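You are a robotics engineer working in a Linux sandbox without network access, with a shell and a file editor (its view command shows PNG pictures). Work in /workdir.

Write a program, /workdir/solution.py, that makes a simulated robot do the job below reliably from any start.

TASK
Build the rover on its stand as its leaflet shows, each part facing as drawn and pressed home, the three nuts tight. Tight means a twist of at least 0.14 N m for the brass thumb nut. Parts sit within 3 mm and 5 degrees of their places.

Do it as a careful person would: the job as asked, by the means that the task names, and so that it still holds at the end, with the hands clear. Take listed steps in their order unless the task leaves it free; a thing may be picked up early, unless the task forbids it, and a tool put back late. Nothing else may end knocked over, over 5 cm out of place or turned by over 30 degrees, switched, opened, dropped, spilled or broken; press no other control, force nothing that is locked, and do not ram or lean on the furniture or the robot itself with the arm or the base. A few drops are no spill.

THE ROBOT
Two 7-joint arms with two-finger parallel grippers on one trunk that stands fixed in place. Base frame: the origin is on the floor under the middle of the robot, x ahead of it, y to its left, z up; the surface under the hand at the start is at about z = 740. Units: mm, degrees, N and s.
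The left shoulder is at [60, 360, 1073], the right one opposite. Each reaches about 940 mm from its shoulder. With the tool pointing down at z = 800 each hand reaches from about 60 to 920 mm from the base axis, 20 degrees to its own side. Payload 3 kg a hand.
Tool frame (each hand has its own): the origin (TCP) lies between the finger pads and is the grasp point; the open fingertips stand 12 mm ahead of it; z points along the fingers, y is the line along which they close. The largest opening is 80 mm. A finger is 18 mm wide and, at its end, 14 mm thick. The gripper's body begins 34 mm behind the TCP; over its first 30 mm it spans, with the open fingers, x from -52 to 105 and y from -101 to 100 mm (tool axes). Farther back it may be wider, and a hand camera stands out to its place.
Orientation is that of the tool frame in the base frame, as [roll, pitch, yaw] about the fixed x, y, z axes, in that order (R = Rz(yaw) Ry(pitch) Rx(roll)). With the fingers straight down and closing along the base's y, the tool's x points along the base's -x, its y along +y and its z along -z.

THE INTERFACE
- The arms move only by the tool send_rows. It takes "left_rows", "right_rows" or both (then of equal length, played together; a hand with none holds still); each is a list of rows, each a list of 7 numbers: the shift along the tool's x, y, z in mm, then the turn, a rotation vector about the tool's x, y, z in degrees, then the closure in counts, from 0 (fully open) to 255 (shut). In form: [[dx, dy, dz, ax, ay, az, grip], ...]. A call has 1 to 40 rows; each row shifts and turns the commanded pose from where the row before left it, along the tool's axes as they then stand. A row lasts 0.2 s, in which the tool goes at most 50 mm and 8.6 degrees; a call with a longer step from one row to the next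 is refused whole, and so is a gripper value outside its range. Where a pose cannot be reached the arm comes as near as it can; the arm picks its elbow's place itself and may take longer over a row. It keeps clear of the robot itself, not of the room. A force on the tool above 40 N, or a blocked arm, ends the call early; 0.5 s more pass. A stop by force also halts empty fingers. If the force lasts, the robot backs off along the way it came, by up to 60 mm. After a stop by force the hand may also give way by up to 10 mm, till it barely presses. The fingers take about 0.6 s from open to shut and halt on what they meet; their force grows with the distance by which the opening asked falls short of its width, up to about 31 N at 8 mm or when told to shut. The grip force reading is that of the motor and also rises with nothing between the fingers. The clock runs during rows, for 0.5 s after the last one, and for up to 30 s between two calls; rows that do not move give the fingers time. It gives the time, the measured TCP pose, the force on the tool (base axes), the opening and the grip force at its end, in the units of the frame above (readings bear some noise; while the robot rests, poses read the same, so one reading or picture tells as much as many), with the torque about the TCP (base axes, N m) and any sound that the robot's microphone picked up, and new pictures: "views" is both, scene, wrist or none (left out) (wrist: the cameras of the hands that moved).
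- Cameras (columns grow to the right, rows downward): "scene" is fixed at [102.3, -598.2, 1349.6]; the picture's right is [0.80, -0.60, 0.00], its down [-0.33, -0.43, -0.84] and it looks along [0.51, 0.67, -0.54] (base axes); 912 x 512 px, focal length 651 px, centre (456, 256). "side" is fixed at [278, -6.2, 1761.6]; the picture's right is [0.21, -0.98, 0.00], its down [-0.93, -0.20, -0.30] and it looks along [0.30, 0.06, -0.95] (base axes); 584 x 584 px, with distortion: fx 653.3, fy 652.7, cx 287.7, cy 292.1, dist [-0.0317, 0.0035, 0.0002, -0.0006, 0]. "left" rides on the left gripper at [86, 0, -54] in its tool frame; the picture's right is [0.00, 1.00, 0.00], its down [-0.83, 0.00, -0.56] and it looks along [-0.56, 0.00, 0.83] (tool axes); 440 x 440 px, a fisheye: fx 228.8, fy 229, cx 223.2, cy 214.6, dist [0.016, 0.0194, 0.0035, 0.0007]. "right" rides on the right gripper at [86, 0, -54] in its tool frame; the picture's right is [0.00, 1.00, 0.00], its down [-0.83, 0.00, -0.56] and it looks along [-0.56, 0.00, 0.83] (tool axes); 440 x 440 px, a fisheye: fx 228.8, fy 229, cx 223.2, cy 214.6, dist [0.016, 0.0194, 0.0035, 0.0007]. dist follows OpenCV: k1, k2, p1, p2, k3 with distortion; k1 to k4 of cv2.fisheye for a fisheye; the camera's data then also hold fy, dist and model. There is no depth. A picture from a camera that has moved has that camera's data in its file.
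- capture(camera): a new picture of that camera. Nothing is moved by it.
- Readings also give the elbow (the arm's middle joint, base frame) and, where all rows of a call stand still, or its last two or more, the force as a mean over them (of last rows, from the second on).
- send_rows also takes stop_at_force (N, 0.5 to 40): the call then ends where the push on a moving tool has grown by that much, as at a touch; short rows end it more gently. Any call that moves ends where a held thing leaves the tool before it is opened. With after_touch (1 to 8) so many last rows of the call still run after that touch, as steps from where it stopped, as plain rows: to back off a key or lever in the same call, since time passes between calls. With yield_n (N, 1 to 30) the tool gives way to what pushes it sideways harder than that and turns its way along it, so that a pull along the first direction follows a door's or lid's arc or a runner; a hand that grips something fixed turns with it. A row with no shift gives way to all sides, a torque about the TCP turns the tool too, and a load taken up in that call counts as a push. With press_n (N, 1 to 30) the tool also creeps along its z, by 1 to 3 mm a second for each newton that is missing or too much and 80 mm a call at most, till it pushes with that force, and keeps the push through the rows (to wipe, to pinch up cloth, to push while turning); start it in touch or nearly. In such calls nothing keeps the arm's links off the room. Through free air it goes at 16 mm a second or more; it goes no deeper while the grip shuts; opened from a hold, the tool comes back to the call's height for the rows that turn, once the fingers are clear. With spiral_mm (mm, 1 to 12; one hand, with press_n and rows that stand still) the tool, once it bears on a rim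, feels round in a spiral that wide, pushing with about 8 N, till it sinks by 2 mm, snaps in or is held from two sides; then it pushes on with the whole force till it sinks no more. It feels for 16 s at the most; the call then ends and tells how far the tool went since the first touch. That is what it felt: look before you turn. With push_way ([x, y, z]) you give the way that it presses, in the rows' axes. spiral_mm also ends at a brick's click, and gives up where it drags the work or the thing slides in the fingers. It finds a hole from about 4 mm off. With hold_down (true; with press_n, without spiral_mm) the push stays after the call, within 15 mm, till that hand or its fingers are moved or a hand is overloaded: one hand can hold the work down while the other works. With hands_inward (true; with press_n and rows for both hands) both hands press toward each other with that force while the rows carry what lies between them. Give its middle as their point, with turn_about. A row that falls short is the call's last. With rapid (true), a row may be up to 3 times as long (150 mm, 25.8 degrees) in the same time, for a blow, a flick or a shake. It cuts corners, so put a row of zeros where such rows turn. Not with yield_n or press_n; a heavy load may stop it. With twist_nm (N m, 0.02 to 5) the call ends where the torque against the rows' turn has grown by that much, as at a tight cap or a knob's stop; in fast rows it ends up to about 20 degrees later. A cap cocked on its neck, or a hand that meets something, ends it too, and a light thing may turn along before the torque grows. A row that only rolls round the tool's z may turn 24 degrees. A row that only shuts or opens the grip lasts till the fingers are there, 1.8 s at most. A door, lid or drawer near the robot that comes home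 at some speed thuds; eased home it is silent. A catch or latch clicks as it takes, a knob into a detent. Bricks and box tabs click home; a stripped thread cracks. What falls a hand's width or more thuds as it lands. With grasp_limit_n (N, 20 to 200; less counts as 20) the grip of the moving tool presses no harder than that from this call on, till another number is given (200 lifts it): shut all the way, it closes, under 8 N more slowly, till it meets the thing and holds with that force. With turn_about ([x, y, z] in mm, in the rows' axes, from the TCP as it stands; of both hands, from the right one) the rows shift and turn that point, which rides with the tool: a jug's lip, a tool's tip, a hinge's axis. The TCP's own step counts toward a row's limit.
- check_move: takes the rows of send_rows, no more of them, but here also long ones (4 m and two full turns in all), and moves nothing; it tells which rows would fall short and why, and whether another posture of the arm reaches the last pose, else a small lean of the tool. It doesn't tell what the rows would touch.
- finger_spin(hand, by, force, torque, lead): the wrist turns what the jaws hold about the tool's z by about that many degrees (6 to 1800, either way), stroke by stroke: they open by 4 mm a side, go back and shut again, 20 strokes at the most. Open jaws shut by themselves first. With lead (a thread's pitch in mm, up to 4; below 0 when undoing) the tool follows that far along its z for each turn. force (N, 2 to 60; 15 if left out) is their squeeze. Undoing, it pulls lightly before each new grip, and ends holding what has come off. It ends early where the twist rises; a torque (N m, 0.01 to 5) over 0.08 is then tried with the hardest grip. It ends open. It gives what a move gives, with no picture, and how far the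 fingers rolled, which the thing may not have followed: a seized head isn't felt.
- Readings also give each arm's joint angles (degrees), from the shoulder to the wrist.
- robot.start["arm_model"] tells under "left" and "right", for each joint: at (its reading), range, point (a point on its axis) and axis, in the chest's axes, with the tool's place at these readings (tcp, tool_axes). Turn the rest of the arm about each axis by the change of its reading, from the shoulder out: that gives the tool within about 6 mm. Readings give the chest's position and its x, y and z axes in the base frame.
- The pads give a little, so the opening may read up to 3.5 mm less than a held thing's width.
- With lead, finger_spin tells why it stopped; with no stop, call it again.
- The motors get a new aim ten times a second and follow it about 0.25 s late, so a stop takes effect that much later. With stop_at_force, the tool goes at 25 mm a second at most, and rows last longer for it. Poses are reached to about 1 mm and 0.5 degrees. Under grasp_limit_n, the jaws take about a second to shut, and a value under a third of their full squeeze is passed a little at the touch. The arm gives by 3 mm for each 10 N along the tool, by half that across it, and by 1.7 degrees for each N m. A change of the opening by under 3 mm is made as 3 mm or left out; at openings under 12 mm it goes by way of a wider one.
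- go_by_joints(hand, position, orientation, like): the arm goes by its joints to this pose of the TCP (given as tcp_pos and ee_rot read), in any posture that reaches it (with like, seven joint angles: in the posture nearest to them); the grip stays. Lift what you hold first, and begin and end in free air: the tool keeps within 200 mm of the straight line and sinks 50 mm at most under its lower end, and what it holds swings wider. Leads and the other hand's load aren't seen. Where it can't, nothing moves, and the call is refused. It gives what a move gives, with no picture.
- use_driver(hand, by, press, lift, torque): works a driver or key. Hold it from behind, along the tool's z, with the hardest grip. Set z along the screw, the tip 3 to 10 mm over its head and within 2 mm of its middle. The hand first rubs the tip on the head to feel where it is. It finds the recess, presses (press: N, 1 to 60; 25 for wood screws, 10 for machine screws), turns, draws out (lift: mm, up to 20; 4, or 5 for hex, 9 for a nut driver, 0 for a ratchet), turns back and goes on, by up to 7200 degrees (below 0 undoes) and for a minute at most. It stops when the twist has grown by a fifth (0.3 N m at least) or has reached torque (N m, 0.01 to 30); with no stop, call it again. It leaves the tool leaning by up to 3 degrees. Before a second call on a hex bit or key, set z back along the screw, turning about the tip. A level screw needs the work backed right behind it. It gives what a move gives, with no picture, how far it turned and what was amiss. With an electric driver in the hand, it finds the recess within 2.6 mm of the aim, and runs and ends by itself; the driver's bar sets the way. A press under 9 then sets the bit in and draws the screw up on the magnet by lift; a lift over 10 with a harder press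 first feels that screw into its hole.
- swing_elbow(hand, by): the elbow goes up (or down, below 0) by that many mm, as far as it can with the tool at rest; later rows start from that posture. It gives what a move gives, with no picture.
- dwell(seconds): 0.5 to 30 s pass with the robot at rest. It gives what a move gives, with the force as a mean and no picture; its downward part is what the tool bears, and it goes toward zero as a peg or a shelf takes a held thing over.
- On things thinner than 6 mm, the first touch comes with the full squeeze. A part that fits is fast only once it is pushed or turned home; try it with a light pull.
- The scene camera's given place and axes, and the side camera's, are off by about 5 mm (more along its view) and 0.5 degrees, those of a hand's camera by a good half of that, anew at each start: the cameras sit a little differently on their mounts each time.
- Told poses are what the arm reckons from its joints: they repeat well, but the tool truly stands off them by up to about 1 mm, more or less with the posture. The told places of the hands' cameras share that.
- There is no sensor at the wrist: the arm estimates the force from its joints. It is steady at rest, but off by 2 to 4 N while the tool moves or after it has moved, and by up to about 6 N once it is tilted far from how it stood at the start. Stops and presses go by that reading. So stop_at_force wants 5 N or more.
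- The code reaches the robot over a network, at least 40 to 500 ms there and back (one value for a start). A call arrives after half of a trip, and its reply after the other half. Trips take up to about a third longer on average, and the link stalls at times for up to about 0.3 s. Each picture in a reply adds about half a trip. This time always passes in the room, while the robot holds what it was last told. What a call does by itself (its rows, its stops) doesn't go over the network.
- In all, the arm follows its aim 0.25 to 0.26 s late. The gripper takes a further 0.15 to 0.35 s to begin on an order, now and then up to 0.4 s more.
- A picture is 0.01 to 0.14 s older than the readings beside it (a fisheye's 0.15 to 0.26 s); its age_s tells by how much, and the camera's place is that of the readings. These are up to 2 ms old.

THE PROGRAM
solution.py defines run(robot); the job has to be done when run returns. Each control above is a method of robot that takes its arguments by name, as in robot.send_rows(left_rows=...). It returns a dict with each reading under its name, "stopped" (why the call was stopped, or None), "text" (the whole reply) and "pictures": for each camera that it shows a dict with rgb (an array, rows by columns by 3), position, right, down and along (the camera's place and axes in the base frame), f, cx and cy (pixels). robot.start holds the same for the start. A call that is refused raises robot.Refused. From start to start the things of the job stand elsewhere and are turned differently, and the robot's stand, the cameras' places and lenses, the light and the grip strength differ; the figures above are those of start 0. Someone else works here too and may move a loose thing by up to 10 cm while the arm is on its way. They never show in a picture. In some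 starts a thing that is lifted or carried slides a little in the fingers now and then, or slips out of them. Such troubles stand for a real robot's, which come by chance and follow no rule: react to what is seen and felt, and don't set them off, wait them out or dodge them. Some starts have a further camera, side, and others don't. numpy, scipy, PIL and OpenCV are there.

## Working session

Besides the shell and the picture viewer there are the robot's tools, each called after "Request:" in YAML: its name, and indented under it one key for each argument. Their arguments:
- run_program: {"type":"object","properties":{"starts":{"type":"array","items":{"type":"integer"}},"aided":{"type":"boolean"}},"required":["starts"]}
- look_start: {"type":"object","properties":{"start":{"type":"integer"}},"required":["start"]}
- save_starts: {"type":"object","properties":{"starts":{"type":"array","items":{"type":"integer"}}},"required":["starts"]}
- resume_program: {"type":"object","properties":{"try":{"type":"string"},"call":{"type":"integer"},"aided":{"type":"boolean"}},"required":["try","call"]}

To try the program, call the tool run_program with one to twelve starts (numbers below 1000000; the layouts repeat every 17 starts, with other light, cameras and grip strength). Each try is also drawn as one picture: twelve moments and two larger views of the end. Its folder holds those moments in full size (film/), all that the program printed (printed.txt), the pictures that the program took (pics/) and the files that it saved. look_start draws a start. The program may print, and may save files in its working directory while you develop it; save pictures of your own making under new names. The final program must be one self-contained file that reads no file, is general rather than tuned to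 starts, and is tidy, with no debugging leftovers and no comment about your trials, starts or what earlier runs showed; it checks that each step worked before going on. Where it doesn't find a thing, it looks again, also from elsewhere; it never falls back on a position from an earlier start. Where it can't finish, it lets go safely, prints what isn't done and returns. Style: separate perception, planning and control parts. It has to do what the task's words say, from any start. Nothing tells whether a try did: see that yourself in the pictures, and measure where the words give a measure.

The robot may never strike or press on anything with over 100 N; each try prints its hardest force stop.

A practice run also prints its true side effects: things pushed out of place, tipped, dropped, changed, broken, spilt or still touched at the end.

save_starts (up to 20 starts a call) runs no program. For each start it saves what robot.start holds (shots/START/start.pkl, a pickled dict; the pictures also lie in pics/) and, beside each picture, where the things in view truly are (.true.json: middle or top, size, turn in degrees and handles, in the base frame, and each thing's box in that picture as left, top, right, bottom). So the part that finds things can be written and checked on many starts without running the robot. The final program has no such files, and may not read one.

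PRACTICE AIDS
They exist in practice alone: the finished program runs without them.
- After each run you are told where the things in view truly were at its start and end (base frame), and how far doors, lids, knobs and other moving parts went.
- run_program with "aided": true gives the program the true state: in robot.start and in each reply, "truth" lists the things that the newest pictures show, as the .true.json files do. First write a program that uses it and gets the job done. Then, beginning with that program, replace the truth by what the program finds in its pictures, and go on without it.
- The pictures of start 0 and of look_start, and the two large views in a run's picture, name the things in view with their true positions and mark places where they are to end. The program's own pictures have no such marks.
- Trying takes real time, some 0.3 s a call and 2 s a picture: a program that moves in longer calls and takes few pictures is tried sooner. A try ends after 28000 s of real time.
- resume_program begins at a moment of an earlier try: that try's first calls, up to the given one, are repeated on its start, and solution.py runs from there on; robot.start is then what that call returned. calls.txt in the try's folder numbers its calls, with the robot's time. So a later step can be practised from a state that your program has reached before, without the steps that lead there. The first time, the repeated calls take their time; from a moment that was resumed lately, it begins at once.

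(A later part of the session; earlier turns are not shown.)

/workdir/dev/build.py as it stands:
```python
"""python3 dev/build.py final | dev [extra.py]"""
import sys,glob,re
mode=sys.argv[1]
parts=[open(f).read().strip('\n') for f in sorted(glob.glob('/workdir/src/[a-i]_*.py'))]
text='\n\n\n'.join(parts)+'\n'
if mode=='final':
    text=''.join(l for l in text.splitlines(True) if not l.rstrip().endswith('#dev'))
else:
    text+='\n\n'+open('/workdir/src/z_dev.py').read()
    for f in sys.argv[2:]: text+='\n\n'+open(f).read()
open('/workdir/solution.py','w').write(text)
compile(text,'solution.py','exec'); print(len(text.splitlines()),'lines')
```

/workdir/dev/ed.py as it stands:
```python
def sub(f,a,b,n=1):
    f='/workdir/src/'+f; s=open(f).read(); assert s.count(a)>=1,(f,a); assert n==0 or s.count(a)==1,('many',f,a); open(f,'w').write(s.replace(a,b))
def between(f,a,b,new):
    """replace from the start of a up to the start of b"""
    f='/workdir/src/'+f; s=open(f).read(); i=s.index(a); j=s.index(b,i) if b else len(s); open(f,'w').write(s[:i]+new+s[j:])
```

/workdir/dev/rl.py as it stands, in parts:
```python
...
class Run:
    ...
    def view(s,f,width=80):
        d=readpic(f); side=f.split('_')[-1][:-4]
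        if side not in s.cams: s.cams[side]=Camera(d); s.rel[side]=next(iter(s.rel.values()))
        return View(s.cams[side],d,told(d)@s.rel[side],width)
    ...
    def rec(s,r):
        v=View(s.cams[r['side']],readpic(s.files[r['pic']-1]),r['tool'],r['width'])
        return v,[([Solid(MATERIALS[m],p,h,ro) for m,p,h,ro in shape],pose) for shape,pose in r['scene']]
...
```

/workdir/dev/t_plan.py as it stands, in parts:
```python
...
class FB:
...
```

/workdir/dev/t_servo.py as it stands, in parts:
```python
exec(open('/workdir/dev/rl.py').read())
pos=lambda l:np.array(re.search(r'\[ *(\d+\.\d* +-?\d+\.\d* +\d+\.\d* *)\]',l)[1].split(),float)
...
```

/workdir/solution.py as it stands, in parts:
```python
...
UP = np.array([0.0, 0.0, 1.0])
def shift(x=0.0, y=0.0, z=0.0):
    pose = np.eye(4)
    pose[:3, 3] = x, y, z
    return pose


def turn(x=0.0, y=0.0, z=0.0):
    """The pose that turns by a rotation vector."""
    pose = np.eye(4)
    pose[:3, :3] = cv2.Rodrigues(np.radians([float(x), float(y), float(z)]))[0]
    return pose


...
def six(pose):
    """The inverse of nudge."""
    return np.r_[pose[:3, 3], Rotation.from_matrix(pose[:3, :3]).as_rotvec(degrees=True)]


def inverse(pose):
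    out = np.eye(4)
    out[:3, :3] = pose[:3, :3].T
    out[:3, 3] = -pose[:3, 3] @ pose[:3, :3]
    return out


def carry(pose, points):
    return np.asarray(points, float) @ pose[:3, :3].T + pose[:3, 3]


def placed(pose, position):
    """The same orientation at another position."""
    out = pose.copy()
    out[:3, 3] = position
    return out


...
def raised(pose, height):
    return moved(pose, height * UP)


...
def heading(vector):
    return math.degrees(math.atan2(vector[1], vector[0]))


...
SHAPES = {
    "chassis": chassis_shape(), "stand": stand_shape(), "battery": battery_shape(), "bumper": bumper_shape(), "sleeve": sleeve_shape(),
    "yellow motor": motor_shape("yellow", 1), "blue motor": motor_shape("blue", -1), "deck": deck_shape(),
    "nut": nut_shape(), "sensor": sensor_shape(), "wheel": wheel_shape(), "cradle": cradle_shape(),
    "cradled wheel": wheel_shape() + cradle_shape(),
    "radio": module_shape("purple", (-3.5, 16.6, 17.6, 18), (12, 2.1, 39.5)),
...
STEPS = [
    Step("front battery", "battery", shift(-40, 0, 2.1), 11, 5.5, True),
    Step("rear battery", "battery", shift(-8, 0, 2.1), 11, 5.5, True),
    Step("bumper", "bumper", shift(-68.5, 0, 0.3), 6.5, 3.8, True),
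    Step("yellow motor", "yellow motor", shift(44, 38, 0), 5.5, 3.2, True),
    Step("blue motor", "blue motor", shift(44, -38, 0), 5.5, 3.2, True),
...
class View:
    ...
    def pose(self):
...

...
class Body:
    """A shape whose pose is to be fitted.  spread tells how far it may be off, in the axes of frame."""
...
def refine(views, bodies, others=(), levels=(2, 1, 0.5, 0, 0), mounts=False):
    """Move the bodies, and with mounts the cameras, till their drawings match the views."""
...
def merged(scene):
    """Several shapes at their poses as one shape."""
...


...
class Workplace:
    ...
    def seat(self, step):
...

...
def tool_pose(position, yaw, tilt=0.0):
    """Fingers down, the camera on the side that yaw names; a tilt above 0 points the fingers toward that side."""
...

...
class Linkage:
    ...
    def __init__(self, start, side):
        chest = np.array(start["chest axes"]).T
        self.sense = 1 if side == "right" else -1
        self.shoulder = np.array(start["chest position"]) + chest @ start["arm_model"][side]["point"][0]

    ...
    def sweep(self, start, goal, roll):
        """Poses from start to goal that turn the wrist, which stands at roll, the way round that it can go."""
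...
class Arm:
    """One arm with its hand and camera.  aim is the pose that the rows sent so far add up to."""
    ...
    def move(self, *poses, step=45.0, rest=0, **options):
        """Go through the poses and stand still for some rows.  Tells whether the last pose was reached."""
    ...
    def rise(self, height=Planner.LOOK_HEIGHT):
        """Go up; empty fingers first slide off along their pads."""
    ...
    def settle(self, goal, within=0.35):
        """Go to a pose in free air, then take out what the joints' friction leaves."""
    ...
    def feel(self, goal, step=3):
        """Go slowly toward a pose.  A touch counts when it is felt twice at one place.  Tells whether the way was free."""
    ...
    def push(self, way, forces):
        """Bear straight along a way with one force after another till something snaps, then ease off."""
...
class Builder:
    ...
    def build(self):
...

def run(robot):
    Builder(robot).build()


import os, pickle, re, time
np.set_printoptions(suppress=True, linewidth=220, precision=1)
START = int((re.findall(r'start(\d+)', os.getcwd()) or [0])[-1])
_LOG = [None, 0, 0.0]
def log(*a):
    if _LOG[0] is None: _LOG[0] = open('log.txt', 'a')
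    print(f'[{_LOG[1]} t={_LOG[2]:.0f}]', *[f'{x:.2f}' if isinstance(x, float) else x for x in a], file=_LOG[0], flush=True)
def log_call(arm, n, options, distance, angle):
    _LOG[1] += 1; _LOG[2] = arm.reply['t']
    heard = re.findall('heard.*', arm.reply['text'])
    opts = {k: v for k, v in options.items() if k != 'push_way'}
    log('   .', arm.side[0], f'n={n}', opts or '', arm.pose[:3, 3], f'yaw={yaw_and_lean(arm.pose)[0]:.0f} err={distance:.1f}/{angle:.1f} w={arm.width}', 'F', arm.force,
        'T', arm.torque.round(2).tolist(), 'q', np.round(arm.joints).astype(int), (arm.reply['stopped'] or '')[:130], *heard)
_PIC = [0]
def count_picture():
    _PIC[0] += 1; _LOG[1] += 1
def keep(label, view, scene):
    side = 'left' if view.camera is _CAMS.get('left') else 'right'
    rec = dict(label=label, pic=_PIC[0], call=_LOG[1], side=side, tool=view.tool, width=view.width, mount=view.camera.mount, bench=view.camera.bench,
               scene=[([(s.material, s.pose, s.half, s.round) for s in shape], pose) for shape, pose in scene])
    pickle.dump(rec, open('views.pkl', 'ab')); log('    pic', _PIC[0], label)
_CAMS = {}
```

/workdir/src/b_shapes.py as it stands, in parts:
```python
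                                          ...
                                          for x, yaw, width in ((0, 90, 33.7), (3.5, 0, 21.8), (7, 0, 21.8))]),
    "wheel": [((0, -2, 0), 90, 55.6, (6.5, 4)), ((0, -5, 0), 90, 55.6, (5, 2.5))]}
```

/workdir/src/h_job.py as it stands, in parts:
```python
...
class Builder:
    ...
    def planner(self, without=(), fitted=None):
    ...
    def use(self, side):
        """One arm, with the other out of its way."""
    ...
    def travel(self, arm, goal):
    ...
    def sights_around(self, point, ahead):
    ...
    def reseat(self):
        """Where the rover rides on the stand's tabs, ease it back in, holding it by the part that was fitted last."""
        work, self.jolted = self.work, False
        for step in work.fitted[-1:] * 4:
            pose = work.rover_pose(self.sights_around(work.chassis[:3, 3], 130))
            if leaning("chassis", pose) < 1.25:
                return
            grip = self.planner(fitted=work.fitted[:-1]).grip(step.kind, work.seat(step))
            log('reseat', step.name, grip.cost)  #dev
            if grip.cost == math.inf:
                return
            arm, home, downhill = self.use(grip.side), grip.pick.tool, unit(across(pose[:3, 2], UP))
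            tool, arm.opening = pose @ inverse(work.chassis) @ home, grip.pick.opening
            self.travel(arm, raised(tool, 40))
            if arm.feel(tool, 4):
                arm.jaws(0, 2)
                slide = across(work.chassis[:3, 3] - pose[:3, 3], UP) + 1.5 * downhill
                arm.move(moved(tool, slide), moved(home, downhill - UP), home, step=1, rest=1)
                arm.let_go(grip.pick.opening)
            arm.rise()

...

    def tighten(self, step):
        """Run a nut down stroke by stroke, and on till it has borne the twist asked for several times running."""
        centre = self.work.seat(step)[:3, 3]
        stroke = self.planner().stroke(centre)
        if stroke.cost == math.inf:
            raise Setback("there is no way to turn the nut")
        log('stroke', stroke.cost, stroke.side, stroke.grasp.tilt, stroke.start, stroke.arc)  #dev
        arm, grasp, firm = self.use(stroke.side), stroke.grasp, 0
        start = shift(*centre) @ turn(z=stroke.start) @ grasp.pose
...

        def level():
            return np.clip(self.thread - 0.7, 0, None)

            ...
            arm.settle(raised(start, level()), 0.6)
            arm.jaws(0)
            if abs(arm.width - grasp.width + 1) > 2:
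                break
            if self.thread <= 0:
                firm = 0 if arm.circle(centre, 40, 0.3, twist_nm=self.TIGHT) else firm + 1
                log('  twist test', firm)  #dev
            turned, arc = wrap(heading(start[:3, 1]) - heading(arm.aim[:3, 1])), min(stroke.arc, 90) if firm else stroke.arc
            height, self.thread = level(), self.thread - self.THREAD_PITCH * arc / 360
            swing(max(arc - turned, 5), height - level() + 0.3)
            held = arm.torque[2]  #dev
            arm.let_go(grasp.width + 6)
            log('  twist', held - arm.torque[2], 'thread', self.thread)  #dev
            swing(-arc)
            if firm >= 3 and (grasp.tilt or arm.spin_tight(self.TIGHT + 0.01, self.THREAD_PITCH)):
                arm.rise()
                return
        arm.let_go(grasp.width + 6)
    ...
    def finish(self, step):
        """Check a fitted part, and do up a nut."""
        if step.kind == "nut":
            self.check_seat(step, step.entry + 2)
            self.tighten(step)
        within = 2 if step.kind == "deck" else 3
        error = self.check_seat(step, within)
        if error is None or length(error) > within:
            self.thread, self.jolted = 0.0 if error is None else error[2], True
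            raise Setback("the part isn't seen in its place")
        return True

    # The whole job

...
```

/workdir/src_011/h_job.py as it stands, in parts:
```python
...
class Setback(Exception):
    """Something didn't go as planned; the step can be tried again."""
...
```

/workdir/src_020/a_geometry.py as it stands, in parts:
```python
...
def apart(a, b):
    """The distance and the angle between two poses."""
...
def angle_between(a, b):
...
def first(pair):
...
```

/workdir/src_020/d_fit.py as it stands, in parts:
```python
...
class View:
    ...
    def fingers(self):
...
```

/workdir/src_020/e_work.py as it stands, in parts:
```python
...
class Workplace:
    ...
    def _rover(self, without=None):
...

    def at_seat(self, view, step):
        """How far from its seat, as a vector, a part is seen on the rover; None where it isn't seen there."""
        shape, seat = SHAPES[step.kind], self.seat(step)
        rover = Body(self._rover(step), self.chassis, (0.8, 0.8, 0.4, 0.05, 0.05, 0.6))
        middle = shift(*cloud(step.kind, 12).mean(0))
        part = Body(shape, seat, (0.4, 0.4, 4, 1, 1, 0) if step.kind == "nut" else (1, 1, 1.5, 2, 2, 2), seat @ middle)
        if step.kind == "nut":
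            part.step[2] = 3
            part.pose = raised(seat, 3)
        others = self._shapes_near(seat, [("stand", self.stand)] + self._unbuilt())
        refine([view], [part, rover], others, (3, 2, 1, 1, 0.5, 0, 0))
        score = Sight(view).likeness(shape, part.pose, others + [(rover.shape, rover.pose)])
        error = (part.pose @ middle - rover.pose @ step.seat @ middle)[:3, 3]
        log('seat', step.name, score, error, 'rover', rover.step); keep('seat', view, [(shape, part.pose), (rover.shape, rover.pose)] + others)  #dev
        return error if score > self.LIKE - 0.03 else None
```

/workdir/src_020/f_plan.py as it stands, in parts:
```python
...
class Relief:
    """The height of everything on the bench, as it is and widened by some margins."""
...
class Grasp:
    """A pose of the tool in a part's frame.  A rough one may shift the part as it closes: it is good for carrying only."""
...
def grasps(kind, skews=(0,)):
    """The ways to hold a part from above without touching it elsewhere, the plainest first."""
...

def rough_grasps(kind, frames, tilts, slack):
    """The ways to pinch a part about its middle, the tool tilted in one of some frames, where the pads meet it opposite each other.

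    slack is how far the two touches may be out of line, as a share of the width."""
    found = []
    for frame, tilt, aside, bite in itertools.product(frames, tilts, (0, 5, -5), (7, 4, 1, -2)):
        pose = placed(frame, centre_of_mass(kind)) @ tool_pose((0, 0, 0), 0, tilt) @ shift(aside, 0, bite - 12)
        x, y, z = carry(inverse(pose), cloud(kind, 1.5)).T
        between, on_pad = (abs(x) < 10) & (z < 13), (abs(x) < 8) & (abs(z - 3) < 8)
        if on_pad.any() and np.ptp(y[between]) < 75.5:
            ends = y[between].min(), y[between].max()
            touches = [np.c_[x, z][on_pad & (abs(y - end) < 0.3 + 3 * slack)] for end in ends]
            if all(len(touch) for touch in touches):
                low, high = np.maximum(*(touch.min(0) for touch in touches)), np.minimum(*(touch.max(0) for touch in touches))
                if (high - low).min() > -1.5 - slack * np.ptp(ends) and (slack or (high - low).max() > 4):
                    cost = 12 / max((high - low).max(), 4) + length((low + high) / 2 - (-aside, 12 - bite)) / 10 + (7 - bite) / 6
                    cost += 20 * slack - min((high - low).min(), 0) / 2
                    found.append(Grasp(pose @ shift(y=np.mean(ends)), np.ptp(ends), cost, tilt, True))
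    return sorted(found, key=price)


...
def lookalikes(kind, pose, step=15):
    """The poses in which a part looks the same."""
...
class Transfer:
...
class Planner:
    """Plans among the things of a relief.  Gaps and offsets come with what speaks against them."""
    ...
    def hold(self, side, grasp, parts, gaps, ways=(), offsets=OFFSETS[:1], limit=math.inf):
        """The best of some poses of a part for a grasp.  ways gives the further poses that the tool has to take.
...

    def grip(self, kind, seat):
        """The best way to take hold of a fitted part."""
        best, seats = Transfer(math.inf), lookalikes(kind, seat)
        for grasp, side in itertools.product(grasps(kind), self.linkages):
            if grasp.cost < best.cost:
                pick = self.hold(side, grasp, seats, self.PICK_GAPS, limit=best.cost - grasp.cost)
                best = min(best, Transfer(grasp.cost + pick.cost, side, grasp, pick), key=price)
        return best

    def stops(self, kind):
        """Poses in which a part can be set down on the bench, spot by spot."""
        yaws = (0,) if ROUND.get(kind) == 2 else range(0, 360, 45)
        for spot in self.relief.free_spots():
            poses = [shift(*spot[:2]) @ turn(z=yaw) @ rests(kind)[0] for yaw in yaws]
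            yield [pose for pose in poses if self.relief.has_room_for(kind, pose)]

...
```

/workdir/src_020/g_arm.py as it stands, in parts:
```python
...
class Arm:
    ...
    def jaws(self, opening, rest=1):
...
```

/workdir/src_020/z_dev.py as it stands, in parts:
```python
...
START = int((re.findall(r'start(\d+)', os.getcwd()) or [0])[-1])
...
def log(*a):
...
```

```bash
cd /workdir && cat dev/lib.py; grep -E -B8 -A8 'spiral radio' runs/020_start204/log.txt | sed 's/ q \[[^]]*\]//' | cut -c1-130; grep -E 'hover|chassis \[' runs/020_start204/log.txt | tail -4; grep -E '\] chassis \[ ' runs/020_start204/log.txt | cut -c1-200; ls shots | head -3; sed -n 1,30p src/c_render.py
```

```text
import sys,glob,pickle,time,re,json,copy
sys.path.insert(0,'/workdir/dev')
for f in sorted(glob.glob('/workdir/src/[a-h]_*.py')): exec(compile(open(f).read(),f,'exec'))
from mont import mont
np.set_printoptions(suppress=True,linewidth=200,precision=2)
def load7(run):
    L=pickle.load(open(f'/workdir/runs/{run}/log.pkl','rb')); cams={}
    V={}
    for e in L:
        if e['side'] not in cams: cams[e['side']]=Camera(e['pic'])
        v=View(cams[e['side']],e['pic'],e['pose'],e['width']); v.side=e['side']; V[e['label']]=v
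    return V,cams
def pair(v,scene,focus=None,size=390):
    sc=v.in_camera(list(scene)+[v.fingers]); win=window_around(v.lens,v.in_camera(focus) if focus else sc[:1],12)
    cp=Comparison(v,Drawing(v.lens,sc,win,2),0); k=size/max(cp.seen.shape[:2])
    return [cv2.resize((im*140/v.bench[1]).clip(0,255).astype(np.uint8),None,fx=k,fy=k,interpolation=cv2.INTER_CUBIC) for im in (cp.seen,cp.drawn*(.4+.6*cp.weight[...,None]))]
LAY=pickle.load(open('/workdir/dev/layouts.pkl','rb'))
KIND={'controller deck':'deck','spacer sleeve':'sleeve','yellow gear motor':'yellow motor','blue gear motor':'blue motor','rover wheel':'wheel','battery':'battery','brass thumb nut':'nut','driver module':'driver','radio module':'radio','range sensor':'sensor'}
R8=[2,4,7,8,9,12,13,14,22]
def truth(start):
    L=LAY[start%17]; w=[t['centre'] for t in L if t['name']=='rover wheel']; C=shift(w[0][0]+75,np.mean([a[1] for a in w]),770); out=[]
    for t in L:
        k=KIND.get(t['name'])
        if k: out.append((k,shift(*t['centre'][:2],771 if k=='wheel' else 740)@turn(z=t['yaw']+(180 if k=='wheel' else 90))))
    return C,out
def readpic(f):
    d=json.load(open(f[:-4]+'.json')); d['rgb']=cv2.imread(f)[...,::-1].copy(); return d
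def load8(start):
    run=f'/workdir/runs/008_start{start}'; L=pickle.load(open(run+'/log.pkl','rb'))
    fs=[f for f in sorted(glob.glob(run+'/pics/*.png')) if '000_' not in f]; cams={}; V=[]
    for e,f in zip(L,fs):
        d=readpic(f)
        if e['side'] not in cams: cams[e['side']]=Camera(d)
        v=View(cams[e['side']],d,e['pose'],e['width']); v.side=e['side']; v.label=e['label']; V.append(v)
    return V,cams
def cal8(st):
    V,cams=load8(st); C,S,m=pickle.load(open('/workdir/dev/cal8.pkl','rb'))[st]
    for s in cams: cams[s].mount=m[s]
    return V,C,S
[882 t=1354]    . r n=3 {'stop_at_force': 7} [708.2  -2.8 826.5] yaw=-90 err=0.7/0.2 w=32.8 F [-1.2 -1.  -0.8] T [0.02, -0.06, 0.1
[883 t=1355]    . r n=2  [708.2  -2.8 826.7] yaw=-90 err=0.6/0.2 w=32.8 F [-1.2 -1.  -0.9] T [0.01, -0.11, 0.16] 
[884 t=1356]    . r n=2  [709.   -3.5 826.4] yaw=-90 err=0.9/0.2 w=32.8 F [-1.4 -0.8 -0.9] T [-0.03, -0.13, 0.14] 
[885 t=1357]    . r n=2  [708.   -2.8 827.5] yaw=-90 err=0.8/0.3 w=32.8 F [ 0.4 -1.1 -1.8] T [0.06, 0.06, 0.08] 
[886 t=1358]    . r n=5 {'stop_at_force': 7} [707.7  -1.8 824.5] yaw=-90 err=10.6/0.4 w=32.8 F [1.4 1.8 0.2] T [0.1, 0.08, 0.14] s
[887 t=1360]    . r n=4 {'stop_at_force': 7} [707.7  -1.9 824.3] yaw=-90 err=10.4/0.6 w=32.8 F [ 1.4  1.6 -0.6] T [0.2, 0.1, 0.15]
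[887 t=1360]   felt radio module 6.82
[888 t=1369]    . r n=3 {'press_n': 14, 'spiral_mm': 3.5} [706.8  -1.5 821.5] yaw=-90 err=3.0/1.0 w=32.8 F [-0.5  0.2  2.3] T [-0.
[888 t=1369]   spiral radio module 4.01 lateral [-1.3  1.7  4. ] False
[889 t=1370]    . r n=3  [706.8  -1.5 821.4] yaw=-90 err=5.1/0.2 w=32.8 F [-4.1 -2.2 11.4] T [-0.15, 0.05, 0.1] 
[890 t=1371]    . r n=3  [707.1  -1.5 817.4] yaw=-90 err=5.2/0.1 w=32.8 F [-0.8  0.7 10.6] T [-0.1, 0.03, 0.19]  heard: snap
[891 t=1373]    . r n=3  [707.1  -1.5 817.5] yaw=-90 err=0.1/0.1 w=32.8 F [0.2 0.6 4.1] T [-0.09, 0.04, 0.2] 
[891 t=1373]   pressed radio module 0.01 True
[892 t=1374]    . r n=2  [707.2  -1.6 816.5] yaw=-90 err=0.9/0.1 w=37.8 F [0.5 0.3 1. ] T [-0.13, 0.05, 0.13] 
[893 t=1376]    . r n=5  [707.   -1.4 877.3] yaw=-90 err=0.2/0.1 w=37.8 F [ 0.8 -0.1 -2.3] T [-0.17, 0.07, -0.06] 
[894 t=1376]    . r n=1  [707.   -1.2 877. ] yaw=-90 err=0.5/0.1 w=37.8 F [ 0.7 -0.1 -2.4] T [-0.16, 0.05, -0.06] 
[895 t=1376] seat radio module 0.91 [-0.   0.1  0.3] rover [-1.   0.1  0.1  0.1 -0.1 -0.2]
[809 t=1234]     pic 91 hover
[881 t=1351]     pic 102 hover
[915 t=1404]     pic 107 hover
[961 t=1467]     pic 115 hover
0
1
10
# ----------------------------------------------------------------------------
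# Perception: pictures, drawing of shapes, fitting of drawn shapes to pictures
# ----------------------------------------------------------------------------


FAR = 1e4
SHARPNESS = 0.8


class Lens:
    """The fisheye of a hand camera, with two by two rays for each pixel."""

    def __init__(self, data):
        self.focal = np.array([data["f"], data.get("fy", data["f"])], float)
        self.centre = np.array([data["cx"], data["cy"]], float)
        self.dist = np.asarray(data["dist"], float)
        self.rows, self.cols = data["rgb"].shape[:2]
        row, col = np.mgrid[:2 * self.rows, :2 * self.cols]
        fine = (np.dstack([col, row]) + np.random.default_rng(0).random(col.shape + (2,))) / 2 - 0.5
        row, col = np.mgrid[:self.rows, :self.cols]
        self.rays = {1: self.ray(np.dstack([col, row])).astype(np.float32), 2: self.ray(fine).astype(np.float32)}

    def pixel(self, points):
        radial = np.hypot(points[..., 0], points[..., 1]) + 1e-9
        angle = np.arctan2(radial, points[..., 2])
        return points[..., :2] * (self._bend(angle) / radial)[..., None] * self.focal + self.centre

    def ray(self, pixels):
        flat = (np.asarray(pixels, float) - self.centre) / self.focal
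        bent = np.hypot(flat[..., 0], flat[..., 1]) + 1e-9
```

```bash
cd /workdir && cat > dev/mk_exp.py <<'EOF'
"""python3 dev/mk_exp.py RUN HOVERPIC SIDE 'script'  -> solution.py for a resumed experiment"""
import subprocess,base64
exec(open('/workdir/dev/rl.py').read())
name,pic,side,script=sys.argv[1],int(sys.argv[2]),sys.argv[3],sys.argv[4]
r=Run(name); rec=[x for x in r.R if x['pic']==pic and x['label']=='hover'][0]
S=pickle.load(open('/workdir/shots/0/start.pkl','rb'))
f=[f for f in r.files if f.endswith(side+'.png')][0]; d=json.load(open(f[:-4]+'.json'))
state=dict(chassis=r.chassis.tolist(),stand=r.stand.tolist(),mount=list(map(float,rec['mount'])),bench=list(map(float,rec['bench'])),
  load=(inverse(rec['tool'])@rec['scene'][0][1]).tolist(),side=side,cam=d,model=json.loads(json.dumps({k:S[k] for k in('arm_model','chest axes','chest position')},default=lambda a:a.tolist())))
open('/tmp/x_exp.py','w').write('STATE = '+repr(state)+'''
def run(robot):
    side=STATE['side']; start=dict(robot.start); start.update(STATE['model']); start['pictures']={side:dict(STATE['cam'],rgb=np.zeros((440,440,3)))}
    class R:
        def __getattr__(s,k): return start if k=='start' else getattr(robot,k)
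    arm=Arm(R(),side); arm.opening=0; arm.camera.mount=np.array(STATE['mount']); arm.camera.bench=np.array(STATE['bench'])
    C,load=np.array(STATE['chassis']),np.array(STATE['load']); step=STEPS[14]; seat=C@step.seat
    def where(label): print(label,six(inverse(seat)@arm.pose@load),'F',arm.force,'w',arm.width,'snap',arm.snapped)
    def measure(label):
        back=arm.aim.copy(); arm.rise(70); up=arm.aim.copy(); views=[]; arm.opening=60
        for yaw in (heading(back[:3,0]),heading(back[:3,0])-50,heading(back[:3,0])+50):
            arm.move(*arm.linkage.sweep(arm.aim,tool_pose(seat[:3,3]+(0,0,85),yaw),arm.joints[6])); views.append(arm.view())
        arm.move(*arm.linkage.sweep(arm.aim,up,arm.joints[6]))
        rover=Body(merged([(SHAPES['chassis'],np.eye(4))]+[(SHAPES[s.kind],s.seat) for s in STEPS[:14]]),C,(1,)*6); part=Body(SHAPES['radio'],seat,(2,2,3,10,10,4))
        refine(views,[part,rover],[(SHAPES['stand'],np.array(STATE['stand']))],(3,3,2,2,1,1,0.5,0.5,0,0,0))
        print(label,'SEEN',six(inverse(rover.pose@step.seat)@part.pose))
        return back
    def tip(x,y):
        P=arm.pose@load; arm.move(placed(np.eye(4),P[:3,3])@turn(x,y)@shift(*-P[:3,3])@arm.aim,step=1,rest=2)
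    def thumb(force):
        arm.opening=0; T=tool_pose(carry(seat,(-8 if abs(arm.aim[0,1])>.7 else -4.5,0,18+12)),heading(arm.aim[:3,0]))
        arm.move(raised(T,35),rest=3); arm.settle(raised(T,9)); arm.feel(raised(T,-4)); print('thumb touch',arm.pose[2,3]-T[2,3]); arm.snapped=False
        arm.push(-UP,force); print('thumb end',arm.pose[2,3]-T[2,3],arm.snapped)
    where('start')
'''+''.join('    '+l+'\n' for l in script.split(';;')))
subprocess.run(['python3','/workdir/dev/build.py','dev','/tmp/x_exp.py'])
EOF
python3 dev/mk_exp.py 020_start204 102 right "tip(8,0);;where('tipped');;arm.push(-UP,(14,20,24,28,31,31));;where('pushed');;arm.let_go(38);;measure('after push');;thumb((14,24,30));;measure('after thumb')"
```

```text
2442 lines
```

Request:
resume_program:
  try: "020_start204"
  call: 888

```text
start 204: the program ran to its end; ended at 1421 s after 38 calls; force stops 0; side effects: none; picture: runs/021_start204/film.png
truly, at the start (base frame, mm): controller deck middle [739.0, 272.0, 750.0], turned -91.0 degrees; spacer sleeve middle [620.0, -192.0, 754.0], turned -126.0 degrees; spacer sleeve middle [525.0, 17.0, 754.0], turned -173.0 degrees; spacer sleeve middle [548.0, 172.0, 754.0], turned 18.0 degrees; yellow gear motor middle [613.0, 308.0, 751.0], turned 98.0 degrees; rover wheel middle [606.0, 195.0, 771.0], turned 0.0 degrees; battery middle [539.0, 302.0, 747.0], turned -74.0 degrees; blue gear motor middle [493.0, -108.0, 751.0], turned -42.0 degrees; rover wheel middle [606.0, -135.0, 771.0], turned -180.0 degrees; battery middle [475.0, 159.0, 747.0], turned -117.0 degrees; brass thumb nut middle [751.0, -111.0, 748.0], turned -59.0 degrees; brass thumb nut middle [491.0, -251.0, 748.0], turned 114.0 degrees; brass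 thumb nut middle [685.0, -128.0, 748.0], turned -168.0 degrees; driver module middle [757.0, -258.0, 750.0], turned -96.0 degrees; radio module middle [574.0, -77.0, 760.0], turned 115.0 degrees; range sensor middle [518.0, 91.0, 754.0], turned -136.0 degrees
truly, at the end (base frame, mm): controller deck middle [696.0, 30.0, 808.0], turned -90.0 degrees; spacer sleeve middle [656.0, 71.0, 784.0], turned -111.0 degrees; spacer sleeve middle [738.0, 29.0, 784.0], turned -157.0 degrees; spacer sleeve middle [656.0, -11.0, 784.0], turned 52.0 degrees; yellow gear motor middle [724.0, 68.0, 781.0], turned -90.0 degrees; rover wheel middle [606.0, 195.0, 771.0], turned 0.0 degrees; battery middle [672.0, 30.0, 779.0], turned -90.0 degrees; blue gear motor middle [724.0, -8.0, 781.0], turned -90.0 degrees; rover wheel middle [606.0, -135.0, 771.0], turned -180.0 degrees; battery middle [640.0, 30.0, 779.0], turned -90.0 degrees; brass thumb nut middle [656.0, 71.0, 809.0], turned 44.0 degrees; brass thumb nut middle [656.0, -11.0, 809.0], turned 160.0 degrees; brass thumb nut middle [738.0, 30.0, 809.0], turned -128.0 degrees; driver module middle [708.0, 63.0, 812.0], turned -90.0 degrees; radio module middle [708.0, -3.0, 821.0], turned -90.0 degrees; range sensor middle [651.0, 30.0, 816.0], turned -90.0 degrees
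start [-1.2  1.7  3.7 -0.2 -0.8  0.5] F [-0.5  0.2  2.3] w 32.8 snap False
tipped [-1.   2.   5.1  7.8 -0.9  0.5] F [ 1.8 -0.2  1.6] w 32.8 snap False
pushed [-1.   2.2  0.5  7.7 -0.8  0.4] F [1.9 0.2 3.6] w 32.8 snap True
after push SEEN [ 0.1  0.3  0.6  5.9 -0.8 -0.5]
thumb touch 1.5
thumb end 1.5 False
after thumb SEEN [-0.   0.3  0.2  0.3  0.1 -0.4]
```

```bash
cd /workdir && python3 - <<'EOF'
exec(open('dev/ed.py').read())
sub('b_shapes.py','''    "wheel": [((0, -2, 0), 90, 55.6, (6.5, 4)), ((0, -5, 0), 90, 55.6, (5, 2.5))]}''','''    "wheel": [((0, -2, 0), 90, 55.6, (6.5, 4)), ((0, -5, 0), 90, 55.6, (5, 2.5))]}

# Where a part that can lean in its socket may be pressed level, best first.
TOPS = {"radio": [(x, 0, 18) for x in (-4.5, -7, -9)]}''')
sub('f_plan.py','''def rough_grasps(''','''def presses(kind):
    """The ways to bear on a part's flat top with the shut fingertips, or with their lower edge."""
    return [Grasp(tool_pose(point, yaw, tilt) @ shift(9 * np.sign(tilt), 0, -12), 0, rank / 5 + abs(tilt) / 8 + bool(tilt))
            for (rank, point), yaw, tilt in itertools.product(enumerate(TOPS[kind]), (0, 180), range(-30, 31, 6))]


def rough_grasps(''')
between('f_plan.py','    def grip(self, kind, seat):','    def stops(self, kind):','''    def grip(self, ways, seats, gaps=PICK_GAPS):
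        """The best of some ways to get at a fitted part."""
        best = Transfer(math.inf)
        for grasp, side in itertools.product(ways, self.linkages):
            if grasp.cost < best.cost:
                pick = self.hold(side, grasp, seats, gaps, limit=best.cost - grasp.cost)
                best = min(best, Transfer(grasp.cost + pick.cost, side, grasp, pick), key=price)
        return best

''')
sub('h_job.py','''.grip(step.kind, work.seat(step))''','''.grip(grasps(step.kind), lookalikes(step.kind, work.seat(step)))''')
sub('e_work.py','''    def at_seat(self, view, step):''','''    def lean(self, sights, step):
        """The angle by which a fitted part leans on the rover."""
        rover, part = Body(self._rover(step), self.chassis, (1,) * 6), Body(SHAPES[step.kind], self.seat(step), (1, 1, 2, 8, 8, 4))
        refine([sight.view for sight in sights], [part, rover], [(SHAPES["stand"], self.stand)], (3, 2, 2, 1, 1, 0.5, 0.5, 0, 0))
        log('lean', step.name, six(inverse(rover.pose @ step.seat) @ part.pose))  #dev
        return angle_between(part.pose[:3, 2], rover.pose[:3, 2])

    def at_seat(self, view, step):''')
sub('h_job.py','''    def tighten(self, step):''','''    def level(self, step):
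        """Where a part leans in its socket, press on its top with the shut fingers."""
        seat, clearance = self.work.seat(step), 4
        for _ in range(3):
            if self.work.lean(self.sights_around(seat[:3, 3], 110), step) < 2.5:
                return
            press = self.planner().grip(presses(step.kind), raised(seat, clearance)[None], ((0, 0),))
            log('press', press.cost, press.side, press.grasp and six(press.grasp.pose))  #dev
            if press.cost == math.inf:
                break
            arm, tool = self.use(press.side), press.pick.tool
            arm.opening = 0
            self.travel(arm, raised(tool, 32))
            arm.settle(raised(tool, 26))
            if not arm.feel(raised(tool, -2 * clearance), 4) and apart(arm.pose, tool)[0] < clearance + 2:
                arm.snapped = False
                arm.push(-UP, (14, 22))
            log('  bore at', arm.pose[2, 3] - tool[2, 3] + clearance)  #dev
            arm.rise()
            arm.jaws(50)
        raise Setback("the part leans in its socket")

    def tighten(self, step):''')
sub('h_job.py','''        def level():
            return np.clip(self.thread - 0.7, 0, None)''','''        def height():
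            return np.clip(self.thread - 0.7, 0, None)''')
s=open('src/h_job.py').read()
s=s.replace('''            height, self.thread = level(), self.thread''','''            before, self.thread = level(), self.thread''').replace('height - level() + 0.3','before - level() + 0.3').replace(' level()',' height()')
open('src/h_job.py','w').write(s)
sub('h_job.py','''            raise Setback("the part isn't seen in its place")
''','''            raise Setback("the part isn't seen in its place")
        if step.kind in TOPS:
            self.level(step)
''')
sub('h_job.py','"""Check a fitted part, and do up a nut."""','"""Check a fitted part; do up a nut, and press level what leans."""')
EOF
grep -n 'height()\|level' src/h_job.py; cat dev/t_rand.py | head -40
```

```text
427:    def level(self, step):
466:        def height():
470:        self.travel(arm, raised(start, height() + 25))
471:        free, self.thread = arm.feel(raised(start, height()), 4), max(self.thread, 0)
473:            arm.settle(raised(start, height()), 0.6)
481:            before, self.thread = height(), self.thread - self.THREAD_PITCH * arc / 360
482:            swing(max(arc - turned, 5), before - height() + 0.3)
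495:        """Check a fitted part; do up a nut, and press level what leans."""
505:            self.level(step)
"""planning only, on made-up layouts: python3 dev/t_rand.py first last"""
exec(open('/workdir/dev/t_plan.py').read().split('for st in [int')[0])
for f in ('g_arm','h_job'): exec(''.join(l for l in open(f'/workdir/src/{f}.py') if not l.rstrip().endswith('#dev')))
from scipy.spatial import cKDTree
import types
POS={}
for st in range(17):
    C,T=truth(st)
    for k,p in T: POS.setdefault(k,[]).append(p[:2,3]-C[:2,3])
ALL=np.vstack([v for k,v in POS.items() if k not in('wheel',)])
def layout(seed):
    rng=np.random.default_rng(seed); C=shift(rng.choice([680,730,780]),rng.choice([30,-20,-70,-120]),770); B=FB(C)
    T=[('wheel',shift(C[0,3]-75,C[1,3]+s*165,771)@turn(z=90+90*s)) for s in(1,-1)]
    fixed=[('chassis',C),('stand',C)]+[('cradle',p) for k,p in T]
    pts=[carry(p,cloud(k,3))[:,:2] for k,p in T+fixed[2:]]; S=cKDTree(carry(C,cloud('stand',3))[:,:2])
    for k in ['deck','battery','battery','bumper','yellow motor','blue motor']+['sleeve']*3+['nut']*3+['sensor','driver','radio']:
        tree=cKDTree(np.vstack(pts))
        while True:
            src=np.array(POS[k]) if k in('deck','battery') or (k!='bumper' and rng.random()<.5) else ALL
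            xy=src[rng.integers(len(src))]+rng.normal(0,18,2)
            p=shift(*(C[:2,3]+xy),740)@turn(z=rng.uniform(-40,40) if k=='battery' else rng.uniform(0,360)); q=carry(p,cloud(k,3))[:,:2]; r=q-C[:2,3]
            if r[:,0].min()<-245 or r[:,1].min()<-318 or r[:,1].max()>345 or ((r[:,0]>138)&(r[:,1]>-215)).any() or p[0,3]>908: continue
            if tree.query(q)[0].min()>=20 and S.query(q)[0].min()>=11: break
        T.append((k,p)); pts.append(q)
    return C,T,B,fixed
class Fake(Builder):
    def __init__(s,seed):
        C,T,B,fixed=layout(seed); s.arms={k:types.SimpleNamespace(linkage=v,load=None) for k,v in LK.items()}
        w=s.work=Workplace.__new__(Workplace); w.chassis=w.stand=C; w.bench=B; w.fitted=[]; w.impostors=[]; w.loose=[Find(k,p,1.0) for k,p in T]; w.cradles=[p for k,p in T if k=='wheel']
        s.shunned,s.last_seen,s.trouble,s.chance,s.notes=[],{},'',np.random.default_rng(0),[]; s.robot=types.SimpleNamespace(Refused=KeyError); s.C=C; s.jolted=False
    def take(s,find,tr):
        s.work.loose.remove(find); s.held=find
        if tr.cost>7 or tr.pick.cost>4.5: s.notes.append(f'{find.kind}@{(find.pose[:2,3]-s.C[:2,3]).round()} {tr.cost:.0f}/{tr.pick.cost:.0f}{" rough" if tr.grasp.rough else ""}')
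    def insert(s,arm,step,place): s.work.fitted.append(step)
    def set_down(s,arm,hold): s.work.loose.append(Find(s.held.kind,hold.part,1.0)); s.notes.append('~')
    def lose(s,find,suspect=False): s.notes.append(f'STUCK {find.kind}@{(find.pose[:2,3]-s.C[:2,3]).round()}'); raise IndexError
    def finish(s,step): return True
    def check_stock(s): pass
if __name__=='__main__':
  for seed in range(int(sys.argv[1]),int(sys.argv[2])):
```

```bash
cd /workdir && cat > dev/t_press.py <<'EOF'
exec(open('/workdir/dev/t_plan.py').read().split('for st in [int')[0])
for x in (680,730,780,790):
  for y in (30,-20,-70,-120):
    C=shift(x,y,770); scene=[('chassis',C),('stand',C)]+[(s.kind,C@s.seat) for s in STEPS[:15]]
    t=time.time(); P=Planner(LK,Relief(FB(C),scene)); p=P.grip(presses('radio'),raised(C@STEPS[14].seat,4)[None],((0,0),))
    print(x,y,round(p.cost,1),p.side,p.grasp and (p.grasp.pose[:3,3].round(1),p.grasp.pose[:3,0].round(2)),round(time.time()-t,1))
EOF
python3 dev/t_press.py; cat > dev/x_lean.py <<'EOF'
_rng = np.random.default_rng(START)
_do, _push = Builder.do, Arm.push
def _short_do(self, step):
    return _do(self, step) if step.kind in ('sleeve', 'deck', 'radio') or step.name == 'left nut' else True
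Builder.do = _short_do
Builder.clear_the_way = lambda self: None
_spiral = Arm.spiral
Arm.spiral = lambda self, way, force, width: _spiral(self, way, min(force, 9), width)
def _tipping_push(self, way, forces):
    if self.load and self.load.kind == 'radio' and not self.snapped:
        P = (self.pose @ self.load.pose)[:3, 3]; a = _rng.choice([-8, 8]), _rng.uniform(-3, 3)
        self.move(shift(*P) @ turn(*a) @ shift(*-P) @ self.aim, step=1, rest=2); log('TIPPED', a)
    _push(self, way, forces)
Arm.push = _tipping_push
EOF
python3 dev/build.py dev dev/x_lean.py
```

```text
680 30 0.2 right (array([-4.5, -0. , 30. ]), array([-1.,  0.,  0.])) 0.1
680 -20 0.2 right (array([-4.5, -0. , 30. ]), array([-1.,  0.,  0.])) 0.1
680 -70 0.2 right (array([-4.5, -0. , 30. ]), array([-1.,  0.,  0.])) 0.1
680 -120 0.2 right (array([-4.5, -0. , 30. ]), array([-1.,  0.,  0.])) 0.1
730 30 0.4 right (array([-4.5, -0. , 30. ]), array([-1.,  0.,  0.])) 0.0
730 -20 0.2 right (array([-4.5, -0. , 30. ]), array([-1.,  0.,  0.])) 0.0
730 -70 0.2 right (array([-4.5, -0. , 30. ]), array([-1.,  0.,  0.])) 0.1
730 -120 0.2 right (array([-4.5, -0. , 30. ]), array([-1.,  0.,  0.])) 0.1
780 30 4.5 right (array([-4.1, -0. , 32.2]), array([-0.95,  0.  , -0.31])) 0.1
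780 -20 4.3 right (array([-9., -0., 30.]), array([-1.,  0.,  0.])) 0.1
780 -70 1.0 right (array([-7., -0., 30.]), array([-1.,  0.,  0.])) 0.1
780 -120 0.2 right (array([-4.5, -0. , 30. ]), array([-1.,  0.,  0.])) 0.1
790 30 5.0 right (array([-4.1, -0. , 32.2]), array([-0.95,  0.  , -0.31])) 0.1
790 -20 4.5 right (array([-4.1, -0. , 32.2]), array([-0.95,  0.  , -0.31])) 0.1
790 -70 2.3 right (array([-9., -0., 30.]), array([-1.,  0.,  0.])) 0.1
790 -120 0.5 right (array([-4.5, -0. , 30. ]), array([-1.,  0.,  0.])) 0.1
2464 lines
```

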